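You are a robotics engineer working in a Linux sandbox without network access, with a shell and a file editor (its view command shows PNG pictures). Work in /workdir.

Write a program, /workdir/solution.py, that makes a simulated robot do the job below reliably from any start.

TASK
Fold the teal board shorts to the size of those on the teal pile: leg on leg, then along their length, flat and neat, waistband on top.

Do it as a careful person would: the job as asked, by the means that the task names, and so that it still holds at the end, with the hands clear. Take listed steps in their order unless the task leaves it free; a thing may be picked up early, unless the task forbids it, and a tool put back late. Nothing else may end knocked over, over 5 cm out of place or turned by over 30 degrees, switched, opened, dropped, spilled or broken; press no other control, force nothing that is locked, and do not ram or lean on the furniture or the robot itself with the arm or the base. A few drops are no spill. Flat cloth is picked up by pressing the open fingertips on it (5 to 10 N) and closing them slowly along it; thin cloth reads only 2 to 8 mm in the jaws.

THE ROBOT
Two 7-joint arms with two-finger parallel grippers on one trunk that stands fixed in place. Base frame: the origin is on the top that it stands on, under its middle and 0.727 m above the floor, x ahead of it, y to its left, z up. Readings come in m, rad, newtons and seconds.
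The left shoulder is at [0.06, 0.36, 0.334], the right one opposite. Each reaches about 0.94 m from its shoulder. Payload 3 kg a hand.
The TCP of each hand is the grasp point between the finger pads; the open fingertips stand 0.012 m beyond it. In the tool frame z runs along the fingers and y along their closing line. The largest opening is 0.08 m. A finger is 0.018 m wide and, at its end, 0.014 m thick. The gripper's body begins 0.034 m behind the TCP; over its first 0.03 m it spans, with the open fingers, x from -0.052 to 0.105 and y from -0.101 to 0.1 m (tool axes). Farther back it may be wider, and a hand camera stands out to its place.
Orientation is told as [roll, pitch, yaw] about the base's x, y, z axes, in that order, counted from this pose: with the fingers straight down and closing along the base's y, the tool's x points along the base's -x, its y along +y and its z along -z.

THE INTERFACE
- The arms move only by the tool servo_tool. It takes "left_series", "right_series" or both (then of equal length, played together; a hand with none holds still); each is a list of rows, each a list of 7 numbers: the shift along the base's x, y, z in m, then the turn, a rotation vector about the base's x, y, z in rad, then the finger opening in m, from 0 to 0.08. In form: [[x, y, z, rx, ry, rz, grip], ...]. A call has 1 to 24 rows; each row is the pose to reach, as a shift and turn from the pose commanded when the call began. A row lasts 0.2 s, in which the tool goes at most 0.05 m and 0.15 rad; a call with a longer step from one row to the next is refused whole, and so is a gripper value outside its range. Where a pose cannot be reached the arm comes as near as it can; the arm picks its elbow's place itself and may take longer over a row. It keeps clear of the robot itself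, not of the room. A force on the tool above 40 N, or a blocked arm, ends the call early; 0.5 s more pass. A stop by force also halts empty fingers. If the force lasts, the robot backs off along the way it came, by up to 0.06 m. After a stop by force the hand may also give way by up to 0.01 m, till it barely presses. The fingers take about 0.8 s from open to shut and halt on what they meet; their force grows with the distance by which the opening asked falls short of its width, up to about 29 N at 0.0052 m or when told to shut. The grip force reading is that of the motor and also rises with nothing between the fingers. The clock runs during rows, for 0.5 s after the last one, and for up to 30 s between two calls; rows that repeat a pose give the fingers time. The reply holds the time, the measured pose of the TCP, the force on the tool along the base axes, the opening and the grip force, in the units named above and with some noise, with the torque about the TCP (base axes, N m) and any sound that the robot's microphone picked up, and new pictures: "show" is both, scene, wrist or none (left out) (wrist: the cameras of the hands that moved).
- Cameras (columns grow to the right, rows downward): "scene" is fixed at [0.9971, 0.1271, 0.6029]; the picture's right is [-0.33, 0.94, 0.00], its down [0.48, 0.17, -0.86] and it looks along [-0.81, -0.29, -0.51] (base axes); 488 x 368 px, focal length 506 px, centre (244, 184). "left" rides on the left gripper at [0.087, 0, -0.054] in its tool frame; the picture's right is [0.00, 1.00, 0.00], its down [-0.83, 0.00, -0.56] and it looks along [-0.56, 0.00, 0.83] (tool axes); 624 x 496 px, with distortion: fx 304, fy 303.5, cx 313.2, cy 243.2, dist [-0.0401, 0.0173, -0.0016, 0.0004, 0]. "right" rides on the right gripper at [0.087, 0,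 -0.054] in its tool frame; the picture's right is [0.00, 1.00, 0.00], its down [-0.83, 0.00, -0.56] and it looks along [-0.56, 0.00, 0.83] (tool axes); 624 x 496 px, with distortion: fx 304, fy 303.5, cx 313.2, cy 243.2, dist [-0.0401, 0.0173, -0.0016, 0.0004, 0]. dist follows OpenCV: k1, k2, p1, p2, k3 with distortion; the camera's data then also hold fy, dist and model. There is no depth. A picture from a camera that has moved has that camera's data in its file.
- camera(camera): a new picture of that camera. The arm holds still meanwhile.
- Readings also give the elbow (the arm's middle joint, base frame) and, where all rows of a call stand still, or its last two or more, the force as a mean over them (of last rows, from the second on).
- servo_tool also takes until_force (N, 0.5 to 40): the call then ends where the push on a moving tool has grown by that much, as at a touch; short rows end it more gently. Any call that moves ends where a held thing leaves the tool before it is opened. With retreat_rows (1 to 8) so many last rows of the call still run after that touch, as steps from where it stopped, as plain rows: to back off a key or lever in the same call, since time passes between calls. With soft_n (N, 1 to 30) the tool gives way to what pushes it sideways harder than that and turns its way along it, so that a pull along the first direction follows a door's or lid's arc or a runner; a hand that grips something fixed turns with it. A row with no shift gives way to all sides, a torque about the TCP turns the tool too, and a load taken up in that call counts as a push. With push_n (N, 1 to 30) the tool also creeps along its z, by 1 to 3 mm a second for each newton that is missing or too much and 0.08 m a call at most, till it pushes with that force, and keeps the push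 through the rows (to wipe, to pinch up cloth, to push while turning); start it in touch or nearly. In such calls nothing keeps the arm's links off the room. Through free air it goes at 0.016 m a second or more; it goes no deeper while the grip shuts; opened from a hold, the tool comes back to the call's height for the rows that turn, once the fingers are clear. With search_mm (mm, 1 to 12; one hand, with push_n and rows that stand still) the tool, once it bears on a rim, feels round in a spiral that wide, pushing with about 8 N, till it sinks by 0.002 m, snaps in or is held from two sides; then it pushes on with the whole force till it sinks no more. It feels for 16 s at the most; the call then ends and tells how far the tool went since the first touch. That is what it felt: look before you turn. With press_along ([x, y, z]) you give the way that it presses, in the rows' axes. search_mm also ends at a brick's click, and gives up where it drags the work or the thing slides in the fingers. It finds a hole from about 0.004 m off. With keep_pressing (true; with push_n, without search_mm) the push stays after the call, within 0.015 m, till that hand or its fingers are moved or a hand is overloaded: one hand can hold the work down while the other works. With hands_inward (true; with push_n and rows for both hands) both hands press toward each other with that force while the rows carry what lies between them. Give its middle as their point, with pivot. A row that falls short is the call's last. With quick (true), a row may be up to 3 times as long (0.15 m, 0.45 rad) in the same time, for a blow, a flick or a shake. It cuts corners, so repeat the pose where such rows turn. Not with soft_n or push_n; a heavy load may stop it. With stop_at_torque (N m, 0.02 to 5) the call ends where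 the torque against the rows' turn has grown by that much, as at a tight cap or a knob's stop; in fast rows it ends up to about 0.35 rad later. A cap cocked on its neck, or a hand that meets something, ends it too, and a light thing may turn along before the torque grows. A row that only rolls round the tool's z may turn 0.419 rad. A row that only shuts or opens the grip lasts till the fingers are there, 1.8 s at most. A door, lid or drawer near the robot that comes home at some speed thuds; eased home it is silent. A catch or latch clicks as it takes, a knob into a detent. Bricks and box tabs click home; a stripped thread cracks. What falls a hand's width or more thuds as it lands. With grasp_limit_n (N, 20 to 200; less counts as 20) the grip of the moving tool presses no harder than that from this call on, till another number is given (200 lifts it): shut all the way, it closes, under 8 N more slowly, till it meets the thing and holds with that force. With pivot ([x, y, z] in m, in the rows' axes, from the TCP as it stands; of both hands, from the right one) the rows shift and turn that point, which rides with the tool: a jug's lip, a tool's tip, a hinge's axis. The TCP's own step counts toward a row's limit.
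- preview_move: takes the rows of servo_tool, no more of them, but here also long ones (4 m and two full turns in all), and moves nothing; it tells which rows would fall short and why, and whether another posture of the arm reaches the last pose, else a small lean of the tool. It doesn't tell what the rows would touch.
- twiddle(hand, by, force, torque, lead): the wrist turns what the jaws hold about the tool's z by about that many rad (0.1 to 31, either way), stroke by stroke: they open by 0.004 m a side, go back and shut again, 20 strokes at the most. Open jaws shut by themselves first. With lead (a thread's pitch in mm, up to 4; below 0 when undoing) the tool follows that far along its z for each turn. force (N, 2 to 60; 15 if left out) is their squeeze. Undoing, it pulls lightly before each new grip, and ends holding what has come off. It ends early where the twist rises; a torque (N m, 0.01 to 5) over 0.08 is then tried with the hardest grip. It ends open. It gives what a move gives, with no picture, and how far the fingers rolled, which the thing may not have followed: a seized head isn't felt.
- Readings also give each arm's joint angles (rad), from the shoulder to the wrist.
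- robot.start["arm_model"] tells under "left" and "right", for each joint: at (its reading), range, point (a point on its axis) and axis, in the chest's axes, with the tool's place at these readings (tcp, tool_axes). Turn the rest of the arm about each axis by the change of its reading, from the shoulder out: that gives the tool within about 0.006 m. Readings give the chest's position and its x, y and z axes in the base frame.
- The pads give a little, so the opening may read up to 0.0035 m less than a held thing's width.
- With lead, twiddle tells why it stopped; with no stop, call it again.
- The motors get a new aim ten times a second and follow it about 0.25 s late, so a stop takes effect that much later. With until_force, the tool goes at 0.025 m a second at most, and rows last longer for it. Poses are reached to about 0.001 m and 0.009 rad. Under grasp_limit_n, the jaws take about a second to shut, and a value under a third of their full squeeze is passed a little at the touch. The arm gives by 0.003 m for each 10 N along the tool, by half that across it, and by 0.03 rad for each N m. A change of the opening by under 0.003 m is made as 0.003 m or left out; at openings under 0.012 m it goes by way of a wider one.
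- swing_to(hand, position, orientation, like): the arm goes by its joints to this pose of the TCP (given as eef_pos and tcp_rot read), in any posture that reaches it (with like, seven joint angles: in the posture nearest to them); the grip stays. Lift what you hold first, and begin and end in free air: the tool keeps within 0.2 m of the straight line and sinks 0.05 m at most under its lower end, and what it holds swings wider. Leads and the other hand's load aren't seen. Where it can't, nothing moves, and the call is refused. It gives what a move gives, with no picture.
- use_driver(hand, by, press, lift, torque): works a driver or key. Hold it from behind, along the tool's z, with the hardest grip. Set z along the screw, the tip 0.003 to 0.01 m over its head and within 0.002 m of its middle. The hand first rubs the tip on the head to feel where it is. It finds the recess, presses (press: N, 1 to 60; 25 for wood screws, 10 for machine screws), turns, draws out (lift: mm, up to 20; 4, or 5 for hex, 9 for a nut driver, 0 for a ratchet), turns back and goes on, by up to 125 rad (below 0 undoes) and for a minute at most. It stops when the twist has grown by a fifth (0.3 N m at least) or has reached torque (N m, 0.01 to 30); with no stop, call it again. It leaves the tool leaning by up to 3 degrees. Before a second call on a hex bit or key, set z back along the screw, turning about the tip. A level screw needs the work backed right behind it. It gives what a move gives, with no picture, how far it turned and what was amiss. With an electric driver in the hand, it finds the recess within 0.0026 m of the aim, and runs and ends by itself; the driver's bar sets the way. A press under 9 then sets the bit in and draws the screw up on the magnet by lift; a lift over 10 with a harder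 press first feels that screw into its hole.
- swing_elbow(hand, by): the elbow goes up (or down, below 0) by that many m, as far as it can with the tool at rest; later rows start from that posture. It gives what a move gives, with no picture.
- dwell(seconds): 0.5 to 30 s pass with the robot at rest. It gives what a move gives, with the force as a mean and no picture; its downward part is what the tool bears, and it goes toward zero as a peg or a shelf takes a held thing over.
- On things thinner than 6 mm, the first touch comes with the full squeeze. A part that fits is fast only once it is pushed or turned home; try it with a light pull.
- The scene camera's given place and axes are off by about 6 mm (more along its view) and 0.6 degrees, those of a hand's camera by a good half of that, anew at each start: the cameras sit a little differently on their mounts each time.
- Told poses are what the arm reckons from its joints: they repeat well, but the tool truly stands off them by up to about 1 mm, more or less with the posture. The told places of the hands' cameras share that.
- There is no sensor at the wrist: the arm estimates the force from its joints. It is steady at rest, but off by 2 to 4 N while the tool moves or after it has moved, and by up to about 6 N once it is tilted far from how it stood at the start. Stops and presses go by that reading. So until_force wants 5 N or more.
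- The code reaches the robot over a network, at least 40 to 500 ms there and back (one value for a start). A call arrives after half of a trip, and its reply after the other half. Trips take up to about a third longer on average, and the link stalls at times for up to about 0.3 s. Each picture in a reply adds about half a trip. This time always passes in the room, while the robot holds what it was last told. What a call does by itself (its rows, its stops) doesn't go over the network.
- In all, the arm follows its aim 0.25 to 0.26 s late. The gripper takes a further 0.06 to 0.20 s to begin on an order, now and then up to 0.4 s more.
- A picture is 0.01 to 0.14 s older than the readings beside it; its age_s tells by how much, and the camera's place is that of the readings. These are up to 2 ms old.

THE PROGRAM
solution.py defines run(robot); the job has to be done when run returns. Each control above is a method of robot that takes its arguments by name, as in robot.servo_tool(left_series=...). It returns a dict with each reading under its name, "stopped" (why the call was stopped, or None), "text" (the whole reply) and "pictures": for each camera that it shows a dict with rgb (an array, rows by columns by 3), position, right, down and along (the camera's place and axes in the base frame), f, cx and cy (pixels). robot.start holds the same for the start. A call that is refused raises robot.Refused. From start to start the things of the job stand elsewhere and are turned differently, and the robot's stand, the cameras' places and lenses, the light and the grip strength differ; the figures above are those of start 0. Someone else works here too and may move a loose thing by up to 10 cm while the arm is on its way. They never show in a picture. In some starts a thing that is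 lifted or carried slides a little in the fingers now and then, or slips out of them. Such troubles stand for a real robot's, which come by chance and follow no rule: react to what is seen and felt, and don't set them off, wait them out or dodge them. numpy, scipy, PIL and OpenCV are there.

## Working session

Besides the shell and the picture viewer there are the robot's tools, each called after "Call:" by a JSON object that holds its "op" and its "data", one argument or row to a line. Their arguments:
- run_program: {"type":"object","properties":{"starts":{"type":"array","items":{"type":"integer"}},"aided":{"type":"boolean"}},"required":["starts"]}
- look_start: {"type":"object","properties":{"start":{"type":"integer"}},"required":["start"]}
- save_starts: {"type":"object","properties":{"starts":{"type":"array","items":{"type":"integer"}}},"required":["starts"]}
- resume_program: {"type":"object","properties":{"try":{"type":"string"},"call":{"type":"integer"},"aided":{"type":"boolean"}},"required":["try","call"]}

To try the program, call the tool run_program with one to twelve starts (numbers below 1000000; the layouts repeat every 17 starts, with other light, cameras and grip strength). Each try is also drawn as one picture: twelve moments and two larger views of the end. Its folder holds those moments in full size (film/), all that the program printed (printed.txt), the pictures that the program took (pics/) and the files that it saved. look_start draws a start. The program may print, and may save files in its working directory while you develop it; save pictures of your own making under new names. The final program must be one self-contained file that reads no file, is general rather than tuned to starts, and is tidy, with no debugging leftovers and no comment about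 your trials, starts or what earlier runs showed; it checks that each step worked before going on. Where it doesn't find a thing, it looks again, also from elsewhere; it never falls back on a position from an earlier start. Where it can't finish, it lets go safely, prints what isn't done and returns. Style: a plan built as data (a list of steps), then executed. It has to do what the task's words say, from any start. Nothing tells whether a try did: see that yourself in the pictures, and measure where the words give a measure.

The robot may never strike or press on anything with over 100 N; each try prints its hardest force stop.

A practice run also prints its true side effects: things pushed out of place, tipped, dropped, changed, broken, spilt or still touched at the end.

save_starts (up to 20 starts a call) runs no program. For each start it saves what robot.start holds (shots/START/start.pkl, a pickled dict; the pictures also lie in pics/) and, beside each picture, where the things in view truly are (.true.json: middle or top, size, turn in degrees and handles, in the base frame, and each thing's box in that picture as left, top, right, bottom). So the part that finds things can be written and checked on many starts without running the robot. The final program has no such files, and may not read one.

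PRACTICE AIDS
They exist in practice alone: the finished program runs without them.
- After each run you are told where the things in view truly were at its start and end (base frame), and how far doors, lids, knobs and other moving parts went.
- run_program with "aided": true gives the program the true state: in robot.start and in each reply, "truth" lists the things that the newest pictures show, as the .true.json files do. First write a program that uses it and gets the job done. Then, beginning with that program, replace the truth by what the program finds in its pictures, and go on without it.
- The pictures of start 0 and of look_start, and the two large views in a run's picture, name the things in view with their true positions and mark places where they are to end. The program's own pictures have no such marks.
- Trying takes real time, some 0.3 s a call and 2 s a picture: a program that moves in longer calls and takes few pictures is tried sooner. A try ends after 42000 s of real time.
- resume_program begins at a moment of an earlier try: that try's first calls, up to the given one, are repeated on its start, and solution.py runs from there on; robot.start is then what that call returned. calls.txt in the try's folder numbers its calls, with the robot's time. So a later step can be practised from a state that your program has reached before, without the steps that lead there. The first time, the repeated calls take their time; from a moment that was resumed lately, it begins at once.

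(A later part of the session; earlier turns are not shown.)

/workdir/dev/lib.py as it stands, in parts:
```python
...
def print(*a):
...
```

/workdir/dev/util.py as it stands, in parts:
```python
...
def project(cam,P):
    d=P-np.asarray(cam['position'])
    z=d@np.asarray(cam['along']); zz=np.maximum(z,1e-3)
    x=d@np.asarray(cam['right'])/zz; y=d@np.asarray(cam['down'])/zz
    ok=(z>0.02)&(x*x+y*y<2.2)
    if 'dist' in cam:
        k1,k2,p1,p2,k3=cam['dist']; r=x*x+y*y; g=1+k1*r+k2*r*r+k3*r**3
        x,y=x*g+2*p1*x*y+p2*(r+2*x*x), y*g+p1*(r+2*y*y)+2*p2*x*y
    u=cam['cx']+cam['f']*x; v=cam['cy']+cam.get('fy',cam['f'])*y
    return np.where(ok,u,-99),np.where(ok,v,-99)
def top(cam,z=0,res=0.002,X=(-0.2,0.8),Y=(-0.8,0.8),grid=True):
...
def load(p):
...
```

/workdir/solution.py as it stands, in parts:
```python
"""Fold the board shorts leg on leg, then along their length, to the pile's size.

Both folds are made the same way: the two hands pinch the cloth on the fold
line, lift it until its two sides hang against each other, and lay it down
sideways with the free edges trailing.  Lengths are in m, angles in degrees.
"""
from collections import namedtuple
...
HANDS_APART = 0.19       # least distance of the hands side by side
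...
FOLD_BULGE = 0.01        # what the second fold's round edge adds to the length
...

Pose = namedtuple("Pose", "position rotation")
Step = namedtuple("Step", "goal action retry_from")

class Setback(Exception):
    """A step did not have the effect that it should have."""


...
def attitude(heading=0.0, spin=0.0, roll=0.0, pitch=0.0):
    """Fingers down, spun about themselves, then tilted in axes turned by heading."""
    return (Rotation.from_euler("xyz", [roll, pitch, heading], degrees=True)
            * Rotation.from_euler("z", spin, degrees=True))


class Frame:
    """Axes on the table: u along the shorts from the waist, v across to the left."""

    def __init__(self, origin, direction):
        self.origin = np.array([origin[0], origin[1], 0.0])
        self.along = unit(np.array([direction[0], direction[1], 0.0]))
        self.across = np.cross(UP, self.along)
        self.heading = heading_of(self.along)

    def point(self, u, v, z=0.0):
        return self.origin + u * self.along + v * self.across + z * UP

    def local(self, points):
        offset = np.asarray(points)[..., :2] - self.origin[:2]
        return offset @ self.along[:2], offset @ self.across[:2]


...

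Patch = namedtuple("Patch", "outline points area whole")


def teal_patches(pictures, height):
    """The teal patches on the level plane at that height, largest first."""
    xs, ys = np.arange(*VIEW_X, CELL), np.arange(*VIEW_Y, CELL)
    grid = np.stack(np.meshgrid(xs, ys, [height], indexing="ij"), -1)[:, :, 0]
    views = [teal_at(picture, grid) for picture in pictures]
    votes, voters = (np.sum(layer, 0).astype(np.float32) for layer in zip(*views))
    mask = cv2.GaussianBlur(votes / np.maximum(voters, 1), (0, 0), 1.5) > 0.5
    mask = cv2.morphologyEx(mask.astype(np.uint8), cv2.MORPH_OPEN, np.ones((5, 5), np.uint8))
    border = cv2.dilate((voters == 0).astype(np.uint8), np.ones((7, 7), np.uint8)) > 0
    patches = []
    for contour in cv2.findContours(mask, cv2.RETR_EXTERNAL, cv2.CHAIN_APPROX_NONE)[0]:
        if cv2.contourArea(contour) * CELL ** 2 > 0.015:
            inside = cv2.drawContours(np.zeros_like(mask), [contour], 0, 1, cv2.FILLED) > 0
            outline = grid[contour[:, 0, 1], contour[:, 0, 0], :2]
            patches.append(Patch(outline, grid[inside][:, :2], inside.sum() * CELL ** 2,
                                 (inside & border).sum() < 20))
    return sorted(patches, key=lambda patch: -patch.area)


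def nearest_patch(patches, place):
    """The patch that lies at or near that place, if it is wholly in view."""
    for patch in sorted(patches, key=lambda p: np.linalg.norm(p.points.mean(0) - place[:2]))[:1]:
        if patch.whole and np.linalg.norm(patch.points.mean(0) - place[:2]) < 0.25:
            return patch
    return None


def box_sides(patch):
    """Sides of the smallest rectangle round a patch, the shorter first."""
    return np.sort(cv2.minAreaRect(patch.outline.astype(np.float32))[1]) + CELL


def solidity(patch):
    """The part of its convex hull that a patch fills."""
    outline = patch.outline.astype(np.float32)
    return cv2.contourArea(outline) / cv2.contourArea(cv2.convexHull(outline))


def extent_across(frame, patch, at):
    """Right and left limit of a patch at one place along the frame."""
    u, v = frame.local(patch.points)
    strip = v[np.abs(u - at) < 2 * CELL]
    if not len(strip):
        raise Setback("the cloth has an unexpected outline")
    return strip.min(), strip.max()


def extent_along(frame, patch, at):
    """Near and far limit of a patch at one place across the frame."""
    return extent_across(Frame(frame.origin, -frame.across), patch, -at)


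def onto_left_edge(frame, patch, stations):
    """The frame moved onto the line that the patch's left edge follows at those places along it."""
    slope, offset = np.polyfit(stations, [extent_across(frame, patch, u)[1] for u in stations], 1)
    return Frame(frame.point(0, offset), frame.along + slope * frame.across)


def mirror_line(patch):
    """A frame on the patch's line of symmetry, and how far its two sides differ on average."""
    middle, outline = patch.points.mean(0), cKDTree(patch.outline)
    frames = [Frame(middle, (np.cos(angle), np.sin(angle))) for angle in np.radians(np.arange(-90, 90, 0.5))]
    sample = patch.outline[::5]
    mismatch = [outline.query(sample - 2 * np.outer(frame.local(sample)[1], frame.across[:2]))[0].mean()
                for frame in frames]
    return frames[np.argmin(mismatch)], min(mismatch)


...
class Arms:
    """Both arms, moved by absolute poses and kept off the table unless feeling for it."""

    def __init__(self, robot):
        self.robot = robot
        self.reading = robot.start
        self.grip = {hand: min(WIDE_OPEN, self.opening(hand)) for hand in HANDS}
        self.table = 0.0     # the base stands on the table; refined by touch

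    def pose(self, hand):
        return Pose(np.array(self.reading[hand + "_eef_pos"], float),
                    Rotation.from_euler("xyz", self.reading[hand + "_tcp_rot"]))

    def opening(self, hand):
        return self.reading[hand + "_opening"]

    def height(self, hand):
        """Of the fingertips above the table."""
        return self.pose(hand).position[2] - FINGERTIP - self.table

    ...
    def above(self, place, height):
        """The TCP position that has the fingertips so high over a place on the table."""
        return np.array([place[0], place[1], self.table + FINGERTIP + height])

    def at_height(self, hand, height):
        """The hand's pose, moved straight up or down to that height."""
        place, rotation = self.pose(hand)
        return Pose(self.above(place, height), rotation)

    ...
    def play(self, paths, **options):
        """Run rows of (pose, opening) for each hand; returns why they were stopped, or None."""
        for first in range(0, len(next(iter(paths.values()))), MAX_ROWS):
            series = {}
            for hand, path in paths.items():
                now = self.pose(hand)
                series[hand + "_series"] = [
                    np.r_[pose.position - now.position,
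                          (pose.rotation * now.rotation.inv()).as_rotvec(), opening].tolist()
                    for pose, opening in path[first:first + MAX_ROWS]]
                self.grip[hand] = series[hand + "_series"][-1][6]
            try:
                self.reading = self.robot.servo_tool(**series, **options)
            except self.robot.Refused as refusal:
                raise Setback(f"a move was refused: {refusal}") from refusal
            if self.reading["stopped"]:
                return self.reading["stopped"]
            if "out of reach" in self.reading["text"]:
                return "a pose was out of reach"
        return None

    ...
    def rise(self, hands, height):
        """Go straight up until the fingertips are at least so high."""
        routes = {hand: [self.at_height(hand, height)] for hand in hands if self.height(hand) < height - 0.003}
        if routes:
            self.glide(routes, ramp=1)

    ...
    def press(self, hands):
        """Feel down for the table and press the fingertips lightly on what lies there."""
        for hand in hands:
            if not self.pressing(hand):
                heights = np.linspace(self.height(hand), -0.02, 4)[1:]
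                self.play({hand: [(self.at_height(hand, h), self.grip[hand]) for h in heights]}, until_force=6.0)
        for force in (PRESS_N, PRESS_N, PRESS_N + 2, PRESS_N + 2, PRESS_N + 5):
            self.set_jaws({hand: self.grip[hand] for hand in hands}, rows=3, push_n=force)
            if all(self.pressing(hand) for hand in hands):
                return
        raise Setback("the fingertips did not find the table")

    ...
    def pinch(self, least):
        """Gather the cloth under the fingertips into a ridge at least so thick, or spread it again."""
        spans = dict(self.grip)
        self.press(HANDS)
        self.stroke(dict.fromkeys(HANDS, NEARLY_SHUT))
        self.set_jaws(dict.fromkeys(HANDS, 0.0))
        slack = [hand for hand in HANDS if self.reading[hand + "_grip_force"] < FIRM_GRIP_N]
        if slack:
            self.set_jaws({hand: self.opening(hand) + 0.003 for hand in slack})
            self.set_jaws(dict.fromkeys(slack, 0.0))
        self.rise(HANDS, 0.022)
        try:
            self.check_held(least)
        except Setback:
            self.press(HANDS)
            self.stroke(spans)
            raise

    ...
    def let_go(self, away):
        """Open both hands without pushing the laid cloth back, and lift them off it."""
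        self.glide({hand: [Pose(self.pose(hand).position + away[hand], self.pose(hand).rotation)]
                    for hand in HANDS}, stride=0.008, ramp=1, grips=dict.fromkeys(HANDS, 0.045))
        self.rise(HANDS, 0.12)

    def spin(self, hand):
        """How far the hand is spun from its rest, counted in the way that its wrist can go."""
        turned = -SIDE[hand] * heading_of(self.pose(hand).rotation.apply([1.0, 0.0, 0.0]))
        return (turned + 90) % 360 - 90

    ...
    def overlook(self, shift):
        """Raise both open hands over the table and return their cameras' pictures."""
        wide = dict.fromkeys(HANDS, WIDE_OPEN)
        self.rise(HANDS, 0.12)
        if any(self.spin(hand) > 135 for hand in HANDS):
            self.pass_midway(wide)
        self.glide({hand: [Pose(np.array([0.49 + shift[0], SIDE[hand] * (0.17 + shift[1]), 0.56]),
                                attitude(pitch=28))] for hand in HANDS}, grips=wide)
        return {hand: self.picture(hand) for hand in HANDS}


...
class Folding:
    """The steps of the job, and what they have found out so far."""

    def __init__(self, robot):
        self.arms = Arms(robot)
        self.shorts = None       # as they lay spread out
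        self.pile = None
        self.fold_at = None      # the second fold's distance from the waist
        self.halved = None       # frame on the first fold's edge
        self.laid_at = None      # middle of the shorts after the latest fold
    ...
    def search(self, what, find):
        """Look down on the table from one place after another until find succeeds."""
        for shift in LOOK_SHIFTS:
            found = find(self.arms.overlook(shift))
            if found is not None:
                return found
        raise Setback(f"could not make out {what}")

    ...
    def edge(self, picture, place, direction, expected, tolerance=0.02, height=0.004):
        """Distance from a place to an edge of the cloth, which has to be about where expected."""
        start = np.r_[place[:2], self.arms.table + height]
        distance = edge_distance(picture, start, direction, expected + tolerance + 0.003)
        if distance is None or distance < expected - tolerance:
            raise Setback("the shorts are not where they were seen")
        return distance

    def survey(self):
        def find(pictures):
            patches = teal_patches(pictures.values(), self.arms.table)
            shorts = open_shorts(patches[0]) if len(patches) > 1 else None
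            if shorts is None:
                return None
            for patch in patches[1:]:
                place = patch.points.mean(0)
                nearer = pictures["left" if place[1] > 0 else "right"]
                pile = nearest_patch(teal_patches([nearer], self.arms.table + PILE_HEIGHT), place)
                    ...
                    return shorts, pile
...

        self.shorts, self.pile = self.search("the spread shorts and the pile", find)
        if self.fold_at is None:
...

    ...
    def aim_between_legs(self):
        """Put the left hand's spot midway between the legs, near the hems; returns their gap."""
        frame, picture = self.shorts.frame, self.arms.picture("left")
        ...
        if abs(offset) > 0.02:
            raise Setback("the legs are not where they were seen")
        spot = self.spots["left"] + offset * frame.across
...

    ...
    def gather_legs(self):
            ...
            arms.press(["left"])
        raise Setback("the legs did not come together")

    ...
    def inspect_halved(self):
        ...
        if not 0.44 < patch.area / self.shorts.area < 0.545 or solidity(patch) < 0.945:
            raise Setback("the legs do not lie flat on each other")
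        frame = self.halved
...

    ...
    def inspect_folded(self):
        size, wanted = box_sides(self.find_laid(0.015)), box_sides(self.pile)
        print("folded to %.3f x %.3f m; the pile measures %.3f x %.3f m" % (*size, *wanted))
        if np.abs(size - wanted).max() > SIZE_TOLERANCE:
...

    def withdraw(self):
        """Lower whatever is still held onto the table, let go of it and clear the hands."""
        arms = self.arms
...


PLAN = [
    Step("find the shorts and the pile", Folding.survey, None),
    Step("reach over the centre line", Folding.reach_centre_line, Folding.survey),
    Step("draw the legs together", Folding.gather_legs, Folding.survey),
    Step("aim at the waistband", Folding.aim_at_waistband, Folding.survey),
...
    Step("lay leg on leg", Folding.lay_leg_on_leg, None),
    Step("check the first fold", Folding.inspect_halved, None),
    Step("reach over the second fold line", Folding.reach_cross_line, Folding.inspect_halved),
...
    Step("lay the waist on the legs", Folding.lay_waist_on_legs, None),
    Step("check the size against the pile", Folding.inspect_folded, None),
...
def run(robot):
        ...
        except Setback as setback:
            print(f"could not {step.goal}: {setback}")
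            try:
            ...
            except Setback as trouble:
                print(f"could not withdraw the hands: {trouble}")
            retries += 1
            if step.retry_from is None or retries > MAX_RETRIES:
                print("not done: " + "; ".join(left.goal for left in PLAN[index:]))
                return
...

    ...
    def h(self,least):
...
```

```bash
cd /workdir && cp dev/main.py dev/main_v1.py && cat > dev/main.py <<'E'
"""Fold the board shorts leg on leg, then along their length, to the pile's size.

Both folds are made the same way: the two hands pinch the cloth on the fold
line, lift it until its two sides hang against each other, and lay it down
sideways with the free edges trailing.  Lengths are in m, angles in degrees.
"""
from collections import namedtuple
from contextlib import suppress

import cv2
import numpy as np
from scipy.interpolate import PchipInterpolator
from scipy.spatial import cKDTree
from scipy.spatial.transform import Rotation

HANDS = ("left", "right")
SIDE = {"left": 1.0, "right": -1.0}
UP = np.array([0.0, 0.0, 1.0])

MAX_ROWS = 24
ROW_SHIFT, ROW_TURN = 0.047, 0.138   # longest step of a row (m, rad)
FINGERTIP = 0.012        # fingertips beyond the TCP
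HANDS_APART = 0.19       # least distance of the hands side by side
HIGH_HOVER = 0.2         # fingertips above the table for a near look
LOW_HOVER = 0.035        # fingertips above the table before feeling for it

WIDE_OPEN = 0.08
NEARLY_SHUT = 0.014      # narrowest opening that the jaws drive to directly
STROKE_STEP = 0.005      # change of the opening in a row while the fingers slide
PRESS_N = 8.0
FIRM_GRIP_N = 12.0
PRESSED_FLAT = 0.007     # fingertips that stand higher have not flattened the layers
LAYER = 0.0009           # one layer of cloth in the jaws

CELL = 0.002             # grid of the top view
VIEW_X, VIEW_Y = (-0.05, 0.80), (-0.85, 0.85)
LOOK_SHIFTS = [(0.0, 0.0), (0.05, 0.08), (-0.07, 0.04), (0.0, 0.18)]
CAMERA_ERROR = 0.006
PILE_HEIGHT = 0.015      # of its outline, seen from above

END_INSET = 0.04         # pinch points, from the waist and the hems
SIDE_INSET = {"left": 0.03, "right": 0.04}
OFF_CENTRE = 0.003       # toward the upper leg, which takes the shorter way as the shorts are laid
FOLD_BULGE = 0.012       # what the second fold's round edge adds to the length
SIZE_TOLERANCE = 0.035

Pose = namedtuple("Pose", "position rotation")
Patch = namedtuple("Patch", "outline points area whole")
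Shorts = namedtuple("Shorts", "frame length half_width half_waist area")
Step = namedtuple("Step", "goal action retry_from")


class Setback(Exception):
    """A step did not have the effect that it should have."""


def both(value):
    return dict.fromkeys(HANDS, value)


def heading_of(vector):
    return np.degrees(np.arctan2(vector[1], vector[0]))


def attitude(heading=0.0, spin=0.0, roll=0.0, pitch=0.0):
    """Fingers down, spun about themselves, then tilted in axes turned by heading."""
    return (Rotation.from_euler("xyz", [roll, pitch, heading], degrees=True)
            * Rotation.from_euler("z", spin, degrees=True))


class Frame:
    """Axes on the table: u along the shorts from the waist, v across to the left."""

    def __init__(self, origin, direction):
        self.origin = np.array([origin[0], origin[1], 0.0])
        self.along = np.array([direction[0], direction[1], 0.0]) / np.hypot(direction[0], direction[1])
        self.across = np.cross(UP, self.along)
        self.heading = heading_of(self.along)

    def point(self, u, v):
        return self.origin + u * self.along + v * self.across

    def local(self, points):
        offset = np.asarray(points)[..., :2] - self.origin[:2]
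        return offset @ self.along[:2], offset @ self.across[:2]


# ---------------------------------------------------------------- seeing

def teal_at(picture, points):
    """For a grid of base-frame points in a hand camera's picture: (shows teal, is in clear view)."""
    offset = points - np.asarray(picture["position"])
    depth = np.maximum(offset @ np.asarray(picture["along"]), 1e-3)
    x = np.clip(offset @ np.asarray(picture["right"]) / depth, -2, 2)
    y = np.clip(offset @ np.asarray(picture["down"]) / depth, -2, 2)
    clear_of_fingers = (y < 0.24) | ((np.abs(x) < 0.1) & (y < 0.7))
    k1, k2, p1, p2, k3 = picture.get("dist", np.zeros(5))
    r2 = x * x + y * y
    radial = 1 + r2 * (k1 + r2 * (k2 + r2 * k3))
    fx, fy = picture["f"], picture.get("fy", picture["f"])
    column = picture["cx"] + fx * (x * radial + 2 * p1 * x * y + p2 * (r2 + 2 * x * x))
    row = picture["cy"] + fy * (y * radial + p1 * (r2 + 2 * y * y) + 2 * p2 * x * y)
    rows, columns = picture["rgb"].shape[:2]
    seen = clear_of_fingers & (column > 1) & (column < columns - 2) & (row > 1) & (row < rows - 2)
    image = cv2.GaussianBlur(np.asarray(picture["rgb"], np.float32), (0, 0), 0.8)
    colour = cv2.remap(image, column.astype(np.float32), row.astype(np.float32), cv2.INTER_LINEAR)
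    red, green, blue = np.moveaxis(colour, -1, 0)
    return seen & (green > 1.18 * red + 3) & (blue > red) & (green > 0.72 * blue), seen


def teal_along(picture, start, direction, distances):
    teal, seen = teal_at(picture, (start + np.outer(distances, direction))[None])
    return teal[0], seen[0]


def edge_distance(picture, start, direction, reach):
    """How far from start the cloth ends; None if start is off it or no end is in view."""
    distances = np.arange(0.0, reach, 0.001)
    teal, seen = teal_along(picture, start, direction, distances)
    bare = np.convolve(seen & ~teal, np.ones(3), "valid") == 3
    return distances[np.argmax(bare)] if teal[0] and bare.any() else None


def teal_patches(pictures, height):
    """The teal patches on the level plane at that height, largest first."""
    xs, ys = np.arange(*VIEW_X, CELL), np.arange(*VIEW_Y, CELL)
    grid = np.stack(np.meshgrid(xs, ys, [height], indexing="ij"), -1)[:, :, 0]
    views = [teal_at(picture, grid) for picture in pictures]
    votes, voters = (np.sum(layer, 0).astype(np.float32) for layer in zip(*views))
    mask = cv2.GaussianBlur(votes / np.maximum(voters, 1), (0, 0), 1.5) > 0.5
    mask = cv2.morphologyEx(mask.astype(np.uint8), cv2.MORPH_OPEN, np.ones((5, 5), np.uint8))
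    border = cv2.dilate((voters == 0).astype(np.uint8), np.ones((7, 7), np.uint8)) > 0
    patches = []
    for contour in cv2.findContours(mask, cv2.RETR_EXTERNAL, cv2.CHAIN_APPROX_NONE)[0]:
        if cv2.contourArea(contour) * CELL ** 2 > 0.015:
            inside = cv2.drawContours(np.zeros_like(mask), [contour], 0, 1, cv2.FILLED) > 0
            outline = grid[contour[:, 0, 1], contour[:, 0, 0], :2]
            patches.append(Patch(outline, grid[inside][:, :2], inside.sum() * CELL ** 2,
                                 (inside & border).sum() < 20))
    return sorted(patches, key=lambda patch: -patch.area)


def nearest_patch(patches, place):
    """The patch that lies at or near that place, if it is wholly in view."""
    def distance(patch):
        return np.linalg.norm(patch.points.mean(0) - place[:2])

    patch = min(patches, key=distance, default=None)
    return patch if patch is not None and patch.whole and distance(patch) < 0.25 else None


def box_sides(patch):
    """Sides of the smallest rectangle round a patch, the shorter first."""
    return np.sort(cv2.minAreaRect(patch.outline.astype(np.float32))[1]) + CELL


def solidity(patch):
    """The part of its convex hull that a patch fills."""
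    outline = patch.outline.astype(np.float32)
    return cv2.contourArea(outline) / cv2.contourArea(cv2.convexHull(outline))


def extent_across(frame, patch, at):
    """Right and left limit of a patch at one place along the frame."""
    u, v = frame.local(patch.points)
    strip = v[np.abs(u - at) < 2 * CELL]
    if not len(strip):
        raise Setback("the cloth has an unexpected outline")
    return strip.min(), strip.max()


def extent_along(frame, patch, at):
    """Near and far limit of a patch at one place across the frame."""
    return extent_across(Frame(frame.origin, -frame.across), patch, -at)


def onto_left_edge(frame, patch, stations):
    """The frame moved onto the line that the patch's left edge follows at those places along it."""
    slope, offset = np.polyfit(stations, [extent_across(frame, patch, u)[1] for u in stations], 1)
    return Frame(frame.point(0, offset), frame.along + slope * frame.across)


def mirror_line(patch):
    """A frame on the patch's line of symmetry, and how far its two sides differ on average."""
    middle, outline, sample = patch.points.mean(0), cKDTree(patch.outline), patch.outline[::5]
    frames = [Frame(middle, (np.cos(a), np.sin(a))) for a in np.radians(np.arange(-90, 90, 0.5))]
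    mismatch = [outline.query(sample - 2 * np.outer(frame.local(sample)[1], frame.across[:2]))[0].mean()
                for frame in frames]
    return frames[np.argmin(mismatch)], min(mismatch)


def open_shorts(patch):
    """Measure a patch as shorts spread flat; None unless it is symmetric and flares to the hems."""
    frame, mismatch = mirror_line(patch)
    u, v = frame.local(patch.outline)
    near, far = (np.ptp(extent_across(frame, patch, at))
                 for at in (u.min() + END_INSET, u.max() - END_INSET))
    if not patch.whole or mismatch > 0.008 or max(near, far) < 1.15 * min(near, far):
        return None
    frame = Frame(frame.origin, np.sign(far - near) * frame.along)
    half_width = np.ptp(v) / 2
    waist, hem = np.mean([extent_along(frame, patch, s * half_width / 3) for s in (-1, 1)], 0)
    return Shorts(Frame(frame.point(waist, 0), frame.along), hem - waist, half_width,
                  min(near, far) / 2, patch.area)


# ---------------------------------------------------------------- moving

def smooth_rows(knots, stride, ramp):
    """Rows through each hand's knots (shift, turn), speeding up and slowing down over ramp rows."""
    legs = np.diff(knots, axis=1)
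    effort = np.maximum(np.linalg.norm(legs[..., :3], axis=2) / stride,
                        np.linalg.norm(legs[..., 3:], axis=2) / ROW_TURN).max(0)
    marks = np.r_[0.0, np.cumsum(np.maximum(effort, 0.01))]
    curve = PchipInterpolator(marks, knots, axis=1)
    count = int(np.ceil(marks[-1])) + ramp
    while True:
        ticks = np.arange(count) + 0.5
        speed = np.minimum(1.0, np.minimum(ticks, count - ticks) / ramp)
        rows = curve(np.r_[0.0, np.cumsum(speed)] / speed.sum() * marks[-1])
        steps = np.diff(rows, axis=1)
        if (np.linalg.norm(steps[..., :3], axis=2).max() < ROW_SHIFT
                and np.linalg.norm(steps[..., 3:], axis=2).max() < ROW_TURN):
            return rows[:, 1:]
        count += 1


class Arms:
    """Both arms, moved by absolute poses and kept off the table unless feeling for it."""

    def __init__(self, robot):
        self.robot = robot
        self.reading = robot.start
        self.grip = {hand: min(WIDE_OPEN, self.opening(hand)) for hand in HANDS}
        self.table = 0.0     # the base stands on the table; refined by touch

    def pose(self, hand):
        return Pose(np.array(self.reading[hand + "_eef_pos"], float),
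                    Rotation.from_euler("xyz", self.reading[hand + "_tcp_rot"]))

    def opening(self, hand):
        return self.reading[hand + "_opening"]

    def height(self, hand):
        """Of the fingertips above the table."""
        return self.pose(hand).position[2] - FINGERTIP - self.table

    def spin(self, hand):
        """How far the hand is spun from its rest, counted in the way that its wrist can go."""
        turned = -SIDE[hand] * heading_of(self.pose(hand).rotation.apply([1.0, 0.0, 0.0]))
        return (turned + 90) % 360 - 90

    def pressing(self, hand):
        return self.reading[hand + "_force"][2] > 0.6 * PRESS_N and self.height(hand) < PRESSED_FLAT

    def holding(self, hand, layers=1.0):
        return self.grip[hand] == 0.0 and self.opening(hand) > layers * LAYER

    def above(self, place, height):
        """The TCP position that has the fingertips so high over a place on the table."""
        return np.array([place[0], place[1], self.table + FINGERTIP + height])

    def at_height(self, hand, height):
        """The hand's pose, moved straight up or down to that height."""
        place, rotation = self.pose(hand)
        return Pose(self.above(place, height), rotation)

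    def picture(self, hand):
        return self.robot.camera(camera=hand)["pictures"][hand]

    def play(self, paths, **options):
        """Run rows of (pose, opening) for each hand; returns why they were stopped, or None."""
        for first in range(0, len(next(iter(paths.values()))), MAX_ROWS):
            series = {}
            for hand, path in paths.items():
                now = self.pose(hand)
                series[hand] = [np.r_[pose.position - now.position,
                                      (pose.rotation * now.rotation.inv()).as_rotvec(), opening].tolist()
                                for pose, opening in path[first:first + MAX_ROWS]]
            try:
                self.reading = self.robot.servo_tool(
                    **{hand + "_series": rows for hand, rows in series.items()}, **options)
            except self.robot.Refused as refusal:
                raise Setback(f"a move was refused: {refusal}") from refusal
            self.grip.update({hand: rows[-1][6] for hand, rows in series.items()})
            if self.reading["stopped"]:
                return self.reading["stopped"]
            if "out of reach" in self.reading["text"]:
                return "a pose was out of reach"
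        return None

    def glide(self, routes, stride=0.045, ramp=2, grips=None):
        """Move smoothly through each hand's list of poses."""
        starts = {hand: self.pose(hand) for hand in routes}
        knots = np.array([[np.r_[pose.position, (pose.rotation * start.rotation.inv()).as_rotvec()]
                           for pose in [start, *routes[hand]]] for hand, start in starts.items()])
        rows = smooth_rows(knots, stride, ramp)
        paths = {}
        for (hand, start), own_rows in zip(starts.items(), rows):
            floor = min(start.position[2], self.table + 2 * FINGERTIP)
            paths[hand] = [(Pose(np.r_[row[:2], max(row[2], floor)],
                                 Rotation.from_rotvec(row[3:]) * start.rotation),
                            (grips or self.grip)[hand]) for row in own_rows]
        stopped = self.play(paths)
        if stopped and "left the tool" in stopped and all(map(self.holding, routes)):
            # Only a crease slid out of the jaws: go on from the nearest row.
            places = np.array([self.pose(hand).position for hand in routes])
            nearest = np.linalg.norm(rows[..., :3] - places[:, None], axis=2).sum(0).argmin()
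            stopped = self.play({hand: path[nearest:] for hand, path in paths.items()})
        if stopped:
            raise Setback(stopped)

    def rise(self, hands, height):
        """Go straight up until the fingertips are at least so high."""
        routes = {hand: [self.at_height(hand, height)] for hand in hands
                  if self.height(hand) < height - 0.003}
        if routes:
            self.glide(routes, ramp=1)

    def set_jaws(self, openings, rows=1, **options):
        self.play({hand: [(self.pose(hand), opening)] * rows for hand, opening in openings.items()},
                  **options)

    def press(self, hands):
        """Feel down for the table and press the fingertips lightly on what lies there."""
        for hand in hands:
            if self.height(hand) > PRESSED_FLAT:
                heights = np.arange(min(self.height(hand), 0.016), -0.02, -0.002)
                self.play({hand: [(self.at_height(hand, h), self.grip[hand]) for h in heights]},
                          until_force=6.0)
        for extra in (0.0, 0.0, 1.0, 2.0, 2.0, 2.0):
            self.set_jaws({hand: self.grip[hand] for hand in hands}, rows=3, push_n=PRESS_N + extra)
            if all(map(self.pressing, hands)):
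                return
        raise Setback("the fingertips did not get down to the table")

    def stroke(self, openings):
        """Slide the fingertips slowly to these openings, pressing on the cloth to take it along."""
        for _ in range(3):
            if not all(map(self.pressing, openings)):
                self.press(list(openings))
            starts = {hand: np.clip(self.opening(hand), NEARLY_SHUT, WIDE_OPEN) for hand in openings}
            count = int(max(abs(openings[hand] - starts[hand]) for hand in openings) / STROKE_STEP) + 1
            if self.play({hand: [(self.pose(hand), opening) for opening
                                 in np.linspace(starts[hand], openings[hand], count + 1)[1:]]
                          for hand in openings}, push_n=PRESS_N):
                self.grip.update({hand: min(WIDE_OPEN, self.opening(hand)) for hand in openings})
            if all(abs(self.opening(hand) - openings[hand]) < 0.012 for hand in openings):
                return
        raise Setback("the fingers could not slide on the table")

    def pinch(self, layers):
        """Gather the cloth under both hands into a ridge of more than so many layers, or spread it again."""
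        spans = dict(self.grip)
        self.stroke(both(NEARLY_SHUT))
        self.set_jaws(both(0.0))
        slack = [hand for hand in HANDS if self.reading[hand + "_grip_force"] < FIRM_GRIP_N]
        if slack:
            self.set_jaws({hand: self.opening(hand) + 0.003 for hand in slack})
            self.set_jaws(dict.fromkeys(slack, 0.0))
        self.rise(HANDS, 0.022)
        for hand in HANDS:
            if not self.holding(hand, layers):
                self.stroke(spans)
                raise Setback(f"the {hand} hand did not get all the layers")

    def carry(self, routes):
        """Move the held cloth gently, so that it does not swing."""
        self.glide(routes, stride=0.03, ramp=5)
        for hand in HANDS:
            if not self.holding(hand):
                raise Setback(f"the cloth slipped out of the {hand} hand")

    def let_go(self, away):
        """Open both hands without pushing the laid cloth back, and lift them off it."""
        self.glide({hand: [Pose(self.pose(hand).position + away[hand], self.pose(hand).rotation)]
                    for hand in HANDS}, stride=0.008, ramp=1, grips=both(0.045))
        self.rise(HANDS, 0.12)

    def withdraw(self):
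        """Lower whatever is still held onto the table, let go of it and clear the hands."""
        lower = {hand: [self.at_height(hand, min(0.05, self.height(hand)))]
                 for hand in HANDS if self.holding(hand)}
        if lower:
            with suppress(Setback):
                self.glide(lower, stride=0.03)
        self.set_jaws({hand: max(0.045, self.grip[hand]) for hand in HANDS})
        self.rise(HANDS, HIGH_HOVER)

    def pass_midway(self, grips):
        """Go to where each hand, spun a quarter turn, is clear of the other and of the post."""
        self.glide({"left": [Pose(self.above((0.50, 0.17), 0.26), attitude(spin=-90))],
                    "right": [Pose(self.above((0.28, -0.11), 0.26), attitude(spin=90))]}, grips=grips)

    def overlook(self, shift):
        """Raise both open hands over the table and return their cameras' pictures."""
        self.rise(HANDS, 0.12)
        if any(self.spin(hand) > 135 for hand in HANDS):
            self.pass_midway(both(WIDE_OPEN))
        self.glide({hand: [Pose(np.array([0.49 + shift[0], SIDE[hand] * (0.17 + shift[1]), 0.56]),
                                attitude(pitch=28))] for hand in HANDS}, grips=both(WIDE_OPEN))
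        return {hand: self.picture(hand) for hand in HANDS}


# ---------------------------------------------------------------- the job

class Folding:
    """The steps of the job, and what they have found out so far."""

    def __init__(self, robot):
        self.arms = Arms(robot)
        self.shorts = None       # as they lay spread out
        self.pile = None
        self.fold_at = None      # the second fold's distance from the waist
        self.halved = None       # frame on the first fold's edge
        self.laid_at = None      # middle of the shorts after the latest fold
        self.spots = {}          # where each hand is to pinch

    def search(self, what, find):
        """Look down on the table from one place after another until find succeeds."""
        for shift in LOOK_SHIFTS:
            found = find(self.arms.overlook(shift))
            if found is not None:
                return found
        raise Setback(f"could not make out {what}")

    def find_laid(self, height):
        return self.search("the shorts", lambda pictures: nearest_patch(
            teal_patches(pictures.values(), self.arms.table + height), self.laid_at))

    def hover(self, frame, spin, height, grips=None, hands=HANDS):
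        self.arms.glide({hand: [Pose(self.arms.above(self.spots[hand], height),
                                     attitude(frame.heading, -SIDE[hand] * spin))] for hand in hands},
                        grips=grips)

    def edge_shift(self, picture, place, outward, tolerance=0.025, height=0.004):
        """How far beyond a place the cloth's edge lies; it has to be about there."""
        start = np.r_[place[:2], self.arms.table + height] - tolerance * outward
        distance = edge_distance(picture, start, outward, 2 * tolerance + 0.003)
        if distance is None:
            raise Setback("the shorts are not where they were seen")
        return distance - tolerance

    def survey(self):
        def find(pictures):
            patches = teal_patches(pictures.values(), self.arms.table)
            shorts = open_shorts(patches[0]) if len(patches) > 1 else None
            if shorts is None or (self.shorts is not None and shorts.area < 0.88 * self.shorts.area):
                return None
            for patch in patches[1:]:
                place = patch.points.mean(0)
                nearer = pictures["left" if place[1] > 0 else "right"]
                pile = nearest_patch(teal_patches([nearer], self.arms.table + PILE_HEIGHT), place)
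                if pile is not None and np.abs(box_sides(pile) - shorts.half_width).min() < 0.05:
                    return shorts, pile
            return None

        shorts, self.pile = self.search("the spread shorts and the pile", find)
        if self.shorts is None:
            pile_length = max(box_sides(self.pile), key=lambda side: abs(side - shorts.half_width))
            self.shorts, self.fold_at = shorts, pile_length - FOLD_BULGE
        else:
            self.shorts = self.shorts._replace(frame=shorts.frame)

    # The first fold: the right hand takes the waistband, the left one both legs.

    def centre_spot(self, hand):
        return self.shorts.frame.point(self.shorts.length - END_INSET if hand == "left" else END_INSET, 0)

    def correct_spot(self, hand, along, across):
        """Follow a near look, less the error of a camera that is now turned the other way round."""
        shift = along * self.shorts.frame.along + across * self.shorts.frame.across
        self.spots[hand] = self.centre_spot(hand) + shift - np.clip(shift / 2, -CAMERA_ERROR, CAMERA_ERROR)

    def leg_gap(self, picture, place):
        """Middle and width of the bare table between the legs, on a line across through a place."""
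        offsets = np.arange(-0.06, 0.06, 0.001)
        teal, seen = teal_along(picture, np.r_[place[:2], self.arms.table + 0.003],
                                self.shorts.frame.across, offsets)
        bare = offsets[seen & ~teal]
        return (bare.mean() if len(bare) else 0.0), 0.001 * len(bare)

    def aim_between_legs(self):
        """Put the left hand's spot midway between the legs, near the hems; returns their gap."""
        frame, picture = self.shorts.frame, self.arms.picture("left")
        middle, gap = self.leg_gap(picture, self.centre_spot("left"))
        if abs(middle) > 0.02:
            raise Setback("the legs are not where they were seen")
        hems = [self.edge_shift(picture, frame.point(self.shorts.length, middle + v), frame.along)
                for v in (-0.055, 0.055)]
        self.correct_spot("left", np.mean(hems), middle)
        return gap

    def aim_at_waistband(self):
        frame, picture = self.shorts.frame, self.arms.picture("right")
        left, right = (self.edge_shift(picture, frame.point(END_INSET, s * self.shorts.half_waist),
                                       s * frame.across, tolerance=0.03) for s in (1, -1))
        waist = self.edge_shift(picture, frame.origin, -frame.along, tolerance=0.03)
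        self.correct_spot("right", -waist, (left - right) / 2)

    def reach_centre_line(self):
        self.spots = {hand: self.centre_spot(hand) for hand in HANDS}
        self.arms.pass_midway({"left": WIDE_OPEN, "right": 0.05})
        self.hover(self.shorts.frame, 180, HIGH_HOVER)
        gap = self.aim_between_legs()
        self.aim_at_waistband()
        self.hover(self.shorts.frame, 180, LOW_HOVER)
        if abs(self.aim_between_legs() - gap) > 0.025:
            raise Setback("the legs are not where they were seen")

    def gather_legs(self):
        arms, frame, middle = self.arms, self.shorts.frame, self.spots["left"]
        self.hover(frame, 180, LOW_HOVER, hands=["left"])
        arms.press(["left"])
        arms.table += arms.height("left") - 2 * LAYER
        self.spots["left"] = middle - OFF_CENTRE * frame.across
        for _ in range(3):
            _, gap = self.leg_gap(arms.picture("left"), middle + END_INSET / 2 * frame.along)
            if gap < 0.01:
                return
            arms.stroke({"left": max(NEARLY_SHUT, WIDE_OPEN - gap - 0.002)})
            arms.rise(["left"], 0.018)
            self.hover(frame, 180, 0.018, grips={"left": WIDE_OPEN}, hands=["left"])
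            arms.press(["left"])
        raise Setback("the legs did not come together")

    def pinch_centre_line(self):
        along = self.shorts.frame.along
        self.edge_shift(self.arms.picture("right"), self.spots["right"] - END_INSET * along, -along)
        self.arms.pinch(layers=3)

    def lay_leg_on_leg(self):
        arms = self.arms
        hem, waist = arms.pose("left").position, arms.pose("right").position
        span = np.linalg.norm((hem - waist)[:2])

        def route(*stations):
            routes = {"left": [], "right": []}
            for waist_y, hem_y, height, roll in stations:
                line = np.array([np.sqrt(span ** 2 - (hem_y - waist_y) ** 2), hem_y - waist_y])
                rotation = attitude(heading_of(line), 180, roll=roll)
                routes["right"].append(Pose(arms.above((waist[0], waist_y), height), rotation))
                routes["left"].append(Pose(arms.above((waist[0] + line[0], hem_y), height), rotation))
            return routes

        # Swing out to the right as far as both arms reach; land to the left, short of the pile.
        hang = self.shorts.half_width - 0.02
        end = min(0.16, self.pile.outline[:, 1].min() - 0.15)
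        arms.carry(route((waist[1], hem[1], 0.6 * hang, 0), (-0.05, -0.08, hang, 0), (-0.11, -0.25, hang, 0)))
        arms.carry(route((-0.10, -0.19, 0.93 * hang, 0), (-0.07, -0.07, 0.7 * hang, 0),
                         (0.0, end - 0.13, 0.5 * hang, 0), (min(0.12, end), end, 0.022, -15)))
        self.halved = Frame(arms.pose("right").position, arms.pose("left").position - arms.pose("right").position)
        self.laid_at = self.halved.point(span / 2, -self.shorts.half_width / 2)
        arms.let_go({"left": 0.015 * self.halved.across, "right": 0.008 * self.halved.across})

    def inspect_halved(self):
        patch = self.find_laid(0.01)
        if not 0.44 < patch.area / self.shorts.area < 0.545 or solidity(patch) < 0.945:
            raise Setback("the legs do not lie flat on each other")
        start = self.halved.local(patch.outline)[0].min()
        frame = onto_left_edge(self.halved, patch, start + np.linspace(0.1, 0.55, 12) * self.shorts.length)
        waist, _ = extent_along(frame, patch, -self.shorts.half_waist / 2)
        self.halved = frame = Frame(frame.point(waist, 0), frame.along)
        right, left = extent_across(frame, patch, self.fold_at)
        self.spots = {"left": frame.point(self.fold_at, left - SIDE_INSET["left"]),
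                      "right": frame.point(self.fold_at, right + SIDE_INSET["right"])}

    # The second fold: the hands take its line side by side.

    def hover_side_by_side(self, height):
        across = self.halved.across
        lack = max(0.0, HANDS_APART - (self.spots["left"] - self.spots["right"]) @ across)
        for hand in HANDS:
            self.spots[hand] += SIDE[hand] * across * lack / 2
        self.hover(self.halved, 90, height, grips=both(0.072))

    def reach_cross_line(self):
        arms, frame = self.arms, self.halved
        self.hover_side_by_side(HIGH_HOVER + 0.02)
        self.edge_shift(arms.picture("left"), frame.point(0, -self.shorts.half_waist / 2), -frame.along,
                        height=0.012)
        self.hover_side_by_side(LOW_HOVER)
        for hand, inset in SIDE_INSET.items():
            outward = SIDE[hand] * frame.across
            self.spots[hand] += outward * self.edge_shift(
                arms.picture(hand), self.spots[hand] + inset * outward, outward, height=0.008)
        self.hover_side_by_side(LOW_HOVER)

    def pinch_cross_line(self):
        self.arms.pinch(layers=5.5)

    def lay_waist_on_legs(self):
        arms, frame = self.arms, self.halved
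        at = frame.local(arms.pose("left").position)[0]
        sides = {hand: frame.local(arms.pose(hand).position)[1] for hand in HANDS}

        def route(*stations):
            return {hand: [Pose(arms.above(frame.point(u, sides[hand]), height),
                                attitude(frame.heading, -SIDE[hand] * 90, pitch=pitch))
                           for u, height, pitch in stations] for hand in HANDS}

        # Landing toward the hems leaves the legs below and the waistband on top.
        hang = self.shorts.length - at + 0.025
        back, end = at - 0.17, at + 0.135
        arms.carry(route((at - 0.04, 0.55 * hang, 0), (back, hang, 0)))
        arms.carry(route((back + 0.05, 0.93 * hang, 0), (back + 0.16, 0.67 * hang, 0), (end, 0.027, 20)))
        self.laid_at = frame.point(end - at / 2, np.mean(list(sides.values())))
        arms.let_go(both(0.02 * frame.along))

    def inspect_folded(self):
        patch = self.find_laid(PILE_HEIGHT)
        size, wanted = box_sides(patch), box_sides(self.pile)
        if np.abs(size - wanted).max() > SIZE_TOLERANCE or solidity(patch) < 0.88:
            raise Setback("their outline, %.3f x %.3f m, is not like the pile's" % tuple(size))
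        print("folded to %.3f x %.3f m; the pile measures %.3f x %.3f m" % (*size, *wanted))


PLAN = [
    Step("find the shorts and the pile", Folding.survey, None),
    Step("reach over the centre line", Folding.reach_centre_line, Folding.survey),
    Step("draw the legs together", Folding.gather_legs, Folding.survey),
    Step("pinch the waistband and both legs", Folding.pinch_centre_line, Folding.survey),
    Step("lay leg on leg", Folding.lay_leg_on_leg, Folding.survey),
    Step("check the first fold", Folding.inspect_halved, None),
    Step("reach over the second fold line", Folding.reach_cross_line, Folding.inspect_halved),
    Step("pinch both ends of that line", Folding.pinch_cross_line, Folding.inspect_halved),
    Step("lay the waist on the legs", Folding.lay_waist_on_legs, Folding.inspect_halved),
    Step("match the size of the pile", Folding.inspect_folded, None),
]
MAX_RETRIES = 6


def run(robot):
    job = Folding(robot)
    actions = [step.action for step in PLAN]
    index = retries = 0
    while index < len(PLAN):
        step = PLAN[index]
        try:
            step.action(job)
            index += 1
        except Setback as setback:
            print(f"could not {step.goal}: {setback}")
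            try:
                job.arms.withdraw()
            except Setback as trouble:
                print(f"could not withdraw the hands: {trouble}")
            retries += 1
            if step.retry_from is None or retries > MAX_RETRIES:
                print("not done: " + "; ".join(undone.goal for undone in PLAN[index:]))
                return
            index = actions.index(step.retry_from)
E
cat > dev/trace.py <<'E'


# ---- development trace
def _log(*a):
    with open('log.txt','a') as f: print(*a,file=f)
def _wrap():
    import inspect
    play=Arms.play
    def p(self,paths,**o):
        s=play(self,paths,**o); l=self.reading
        who=[f.function for f in inspect.stack(0)[1:5] if f.function not in('run','<module>','_run_code')]
        _log('<'.join(who[:3]),'t=%.0f'%l['time'],*['| %s %s F%s o%.1f g%.0f'%(h[0],np.round(l[h+'_eef_pos'],3),np.round(l[h+'_force']).astype(int),l[h+'_opening']*1000,l[h+'_grip_force']) for h in HANDS],(s or '')[:70])
        for line in l['text'].split('\n'):
            if not line.startswith(('left_','right_','time','chest','left joints','right joints','stopped','stops so')): _log('NOTE',line[:250])
        for t in l.get('truth',[]):
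            if t['name']=='board shorts' and ('carry' in who or 'overlook' in who): _log('   T',t['own_corners'],t['neck'],t['top_z'],t['lies_open'])
        return s
    Arms.play=p
    edge=Folding.edge_shift
    def e(self,picture,place,direction,*a,**k):
        d=None
        try:
            d=edge(self,picture,place,direction,*a,**k); return d
        finally: _log('   edge',np.round(place[:2],3),np.round(direction[:2],1),d if d is None else round(d*1000))
    Folding.edge_shift=e
    gap=Folding.leg_gap
    def g(self,*a,**k):
        d=gap(self,*a,**k); _log('   gap',np.round(d,4),'table',round(self.arms.table,4)); return d
    Folding.leg_gap=g
    carry=Arms.carry
    def c(self,*a,**k):
        try: return carry(self,*a,**k)
        finally:
            for cam in ('scene','left','right'): self.robot.camera(camera=cam)
    Arms.carry=c
    def logged(step,i):
        def act(job):
            import pickle
            st={k:v for k,v in job.__dict__.items() if k!='arms'}
            def enc(v):
                if isinstance(v,Frame): return ('Frame',v.origin,v.along)
                if isinstance(v,tuple) and hasattr(v,'_fields'): return (type(v).__name__,*[enc(x) for x in v])
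                return v
            pickle.dump(dict(index=i,state={k:enc(v) for k,v in st.items()},table=job.arms.table,grip=job.arms.grip),open('state_%d.pkl'%_calls[0],'wb'))
            _log('STEP',i,step.goal,'call',_calls[0])
            return step.action(job)
        return act
    new={s.action:logged(s,i) for i,s in enumerate(PLAN)}
    PLAN[:]=[s._replace(action=new[s.action],retry_from=new.get(s.retry_from)) for s in PLAN]
_calls=[0]
class _Count:
    def __init__(s,r): s.r=r; s.start=r.start; s.Refused=r.Refused
    def __getattr__(s,n):
        def f(**k):
            _calls[0]+=1; return getattr(s.r,n)(**k)
        return f
_wrap()
_run=run
def run(robot): _run(_Count(robot))
def _restore(robot,path):
    import pickle
    d=pickle.load(open(path,'rb')); job=Folding(_Count(robot)); _calls[0]=int(path.split('_')[-1][:-4])
    def dec(v): return globals()[v[0]](*[dec(x) for x in v[1:]]) if isinstance(v,tuple) and isinstance(v[0],str) else v
    job.__dict__.update({k:dec(v) for k,v in d['state'].items()}); job.arms.table=d['table']; job.arms.grip=d['grip']
    return job,d['index']
E
cat > dev/t5.py <<'E'
# offline check of survey and near aims on saved pictures
import sys,re; sys.path.insert(0,'/workdir/dev')
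from util import *
import main as M
class R: start={'left_opening':.08,'right_opening':.08}
E=[]
for d in sorted(glob.glob('/workdir/runs/01[4679]_*')):
    L=open(d+'/log.txt').read().split('\n')
    m=re.match(r'   T (\[\[.*\]\]) (\[.*\])',[l for l in L if l.startswith('   T')][0]); c=np.array(eval(m[1])); n=np.array(eval(m[2])); F=M.Frame(n,(c[0]+c[1])/2-n)
    P={h:[load(p) for p in sorted(glob.glob(d+'/pics/*_%s.png'%h))[1:4]] for h in M.HANDS}
    j=M.Folding(R); j.arms.picture=lambda h:P[h].pop(0); j.arms.overlook=lambda s:{h:P[h].pop(0) for h in M.HANDS}
    j.survey(); j.aim_between_legs(); j.aim_at_waistband(); j.aim_between_legs()
    E.append([*F.local(j.spots['left']),*F.local(j.spots['right']),j.shorts.half_waist,j.fold_at])
E=np.array(E)*1e3
for f in (np.mean,np.std,np.min,np.max): print(f(E,0).round(1))
k=np.random.rand(2,4,6)*0.3; print(M.smooth_rows(k,0.03,5).shape, abs(M.smooth_rows(k,0.03,5)[:,-1]-k[:,-1]).max())
E
python3 dev/t5.py; cat dev/main.py dev/trace.py > solution.py; python3 -c "import solution"
```

```text
[ 4.409e+02 -1.000e-01  4.260e+01 -1.000e-01  1.991e+02  2.695e+02]
[1.6 1.4 1.5 1.6 1.1 1.6]
[438.   -3.5  39.3  -3.1 197.1 266. ]
[444.5   3.6  45.3   3.2 202.5 273.6]
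(2, 26, 6) 2.3592239273284576e-16
```

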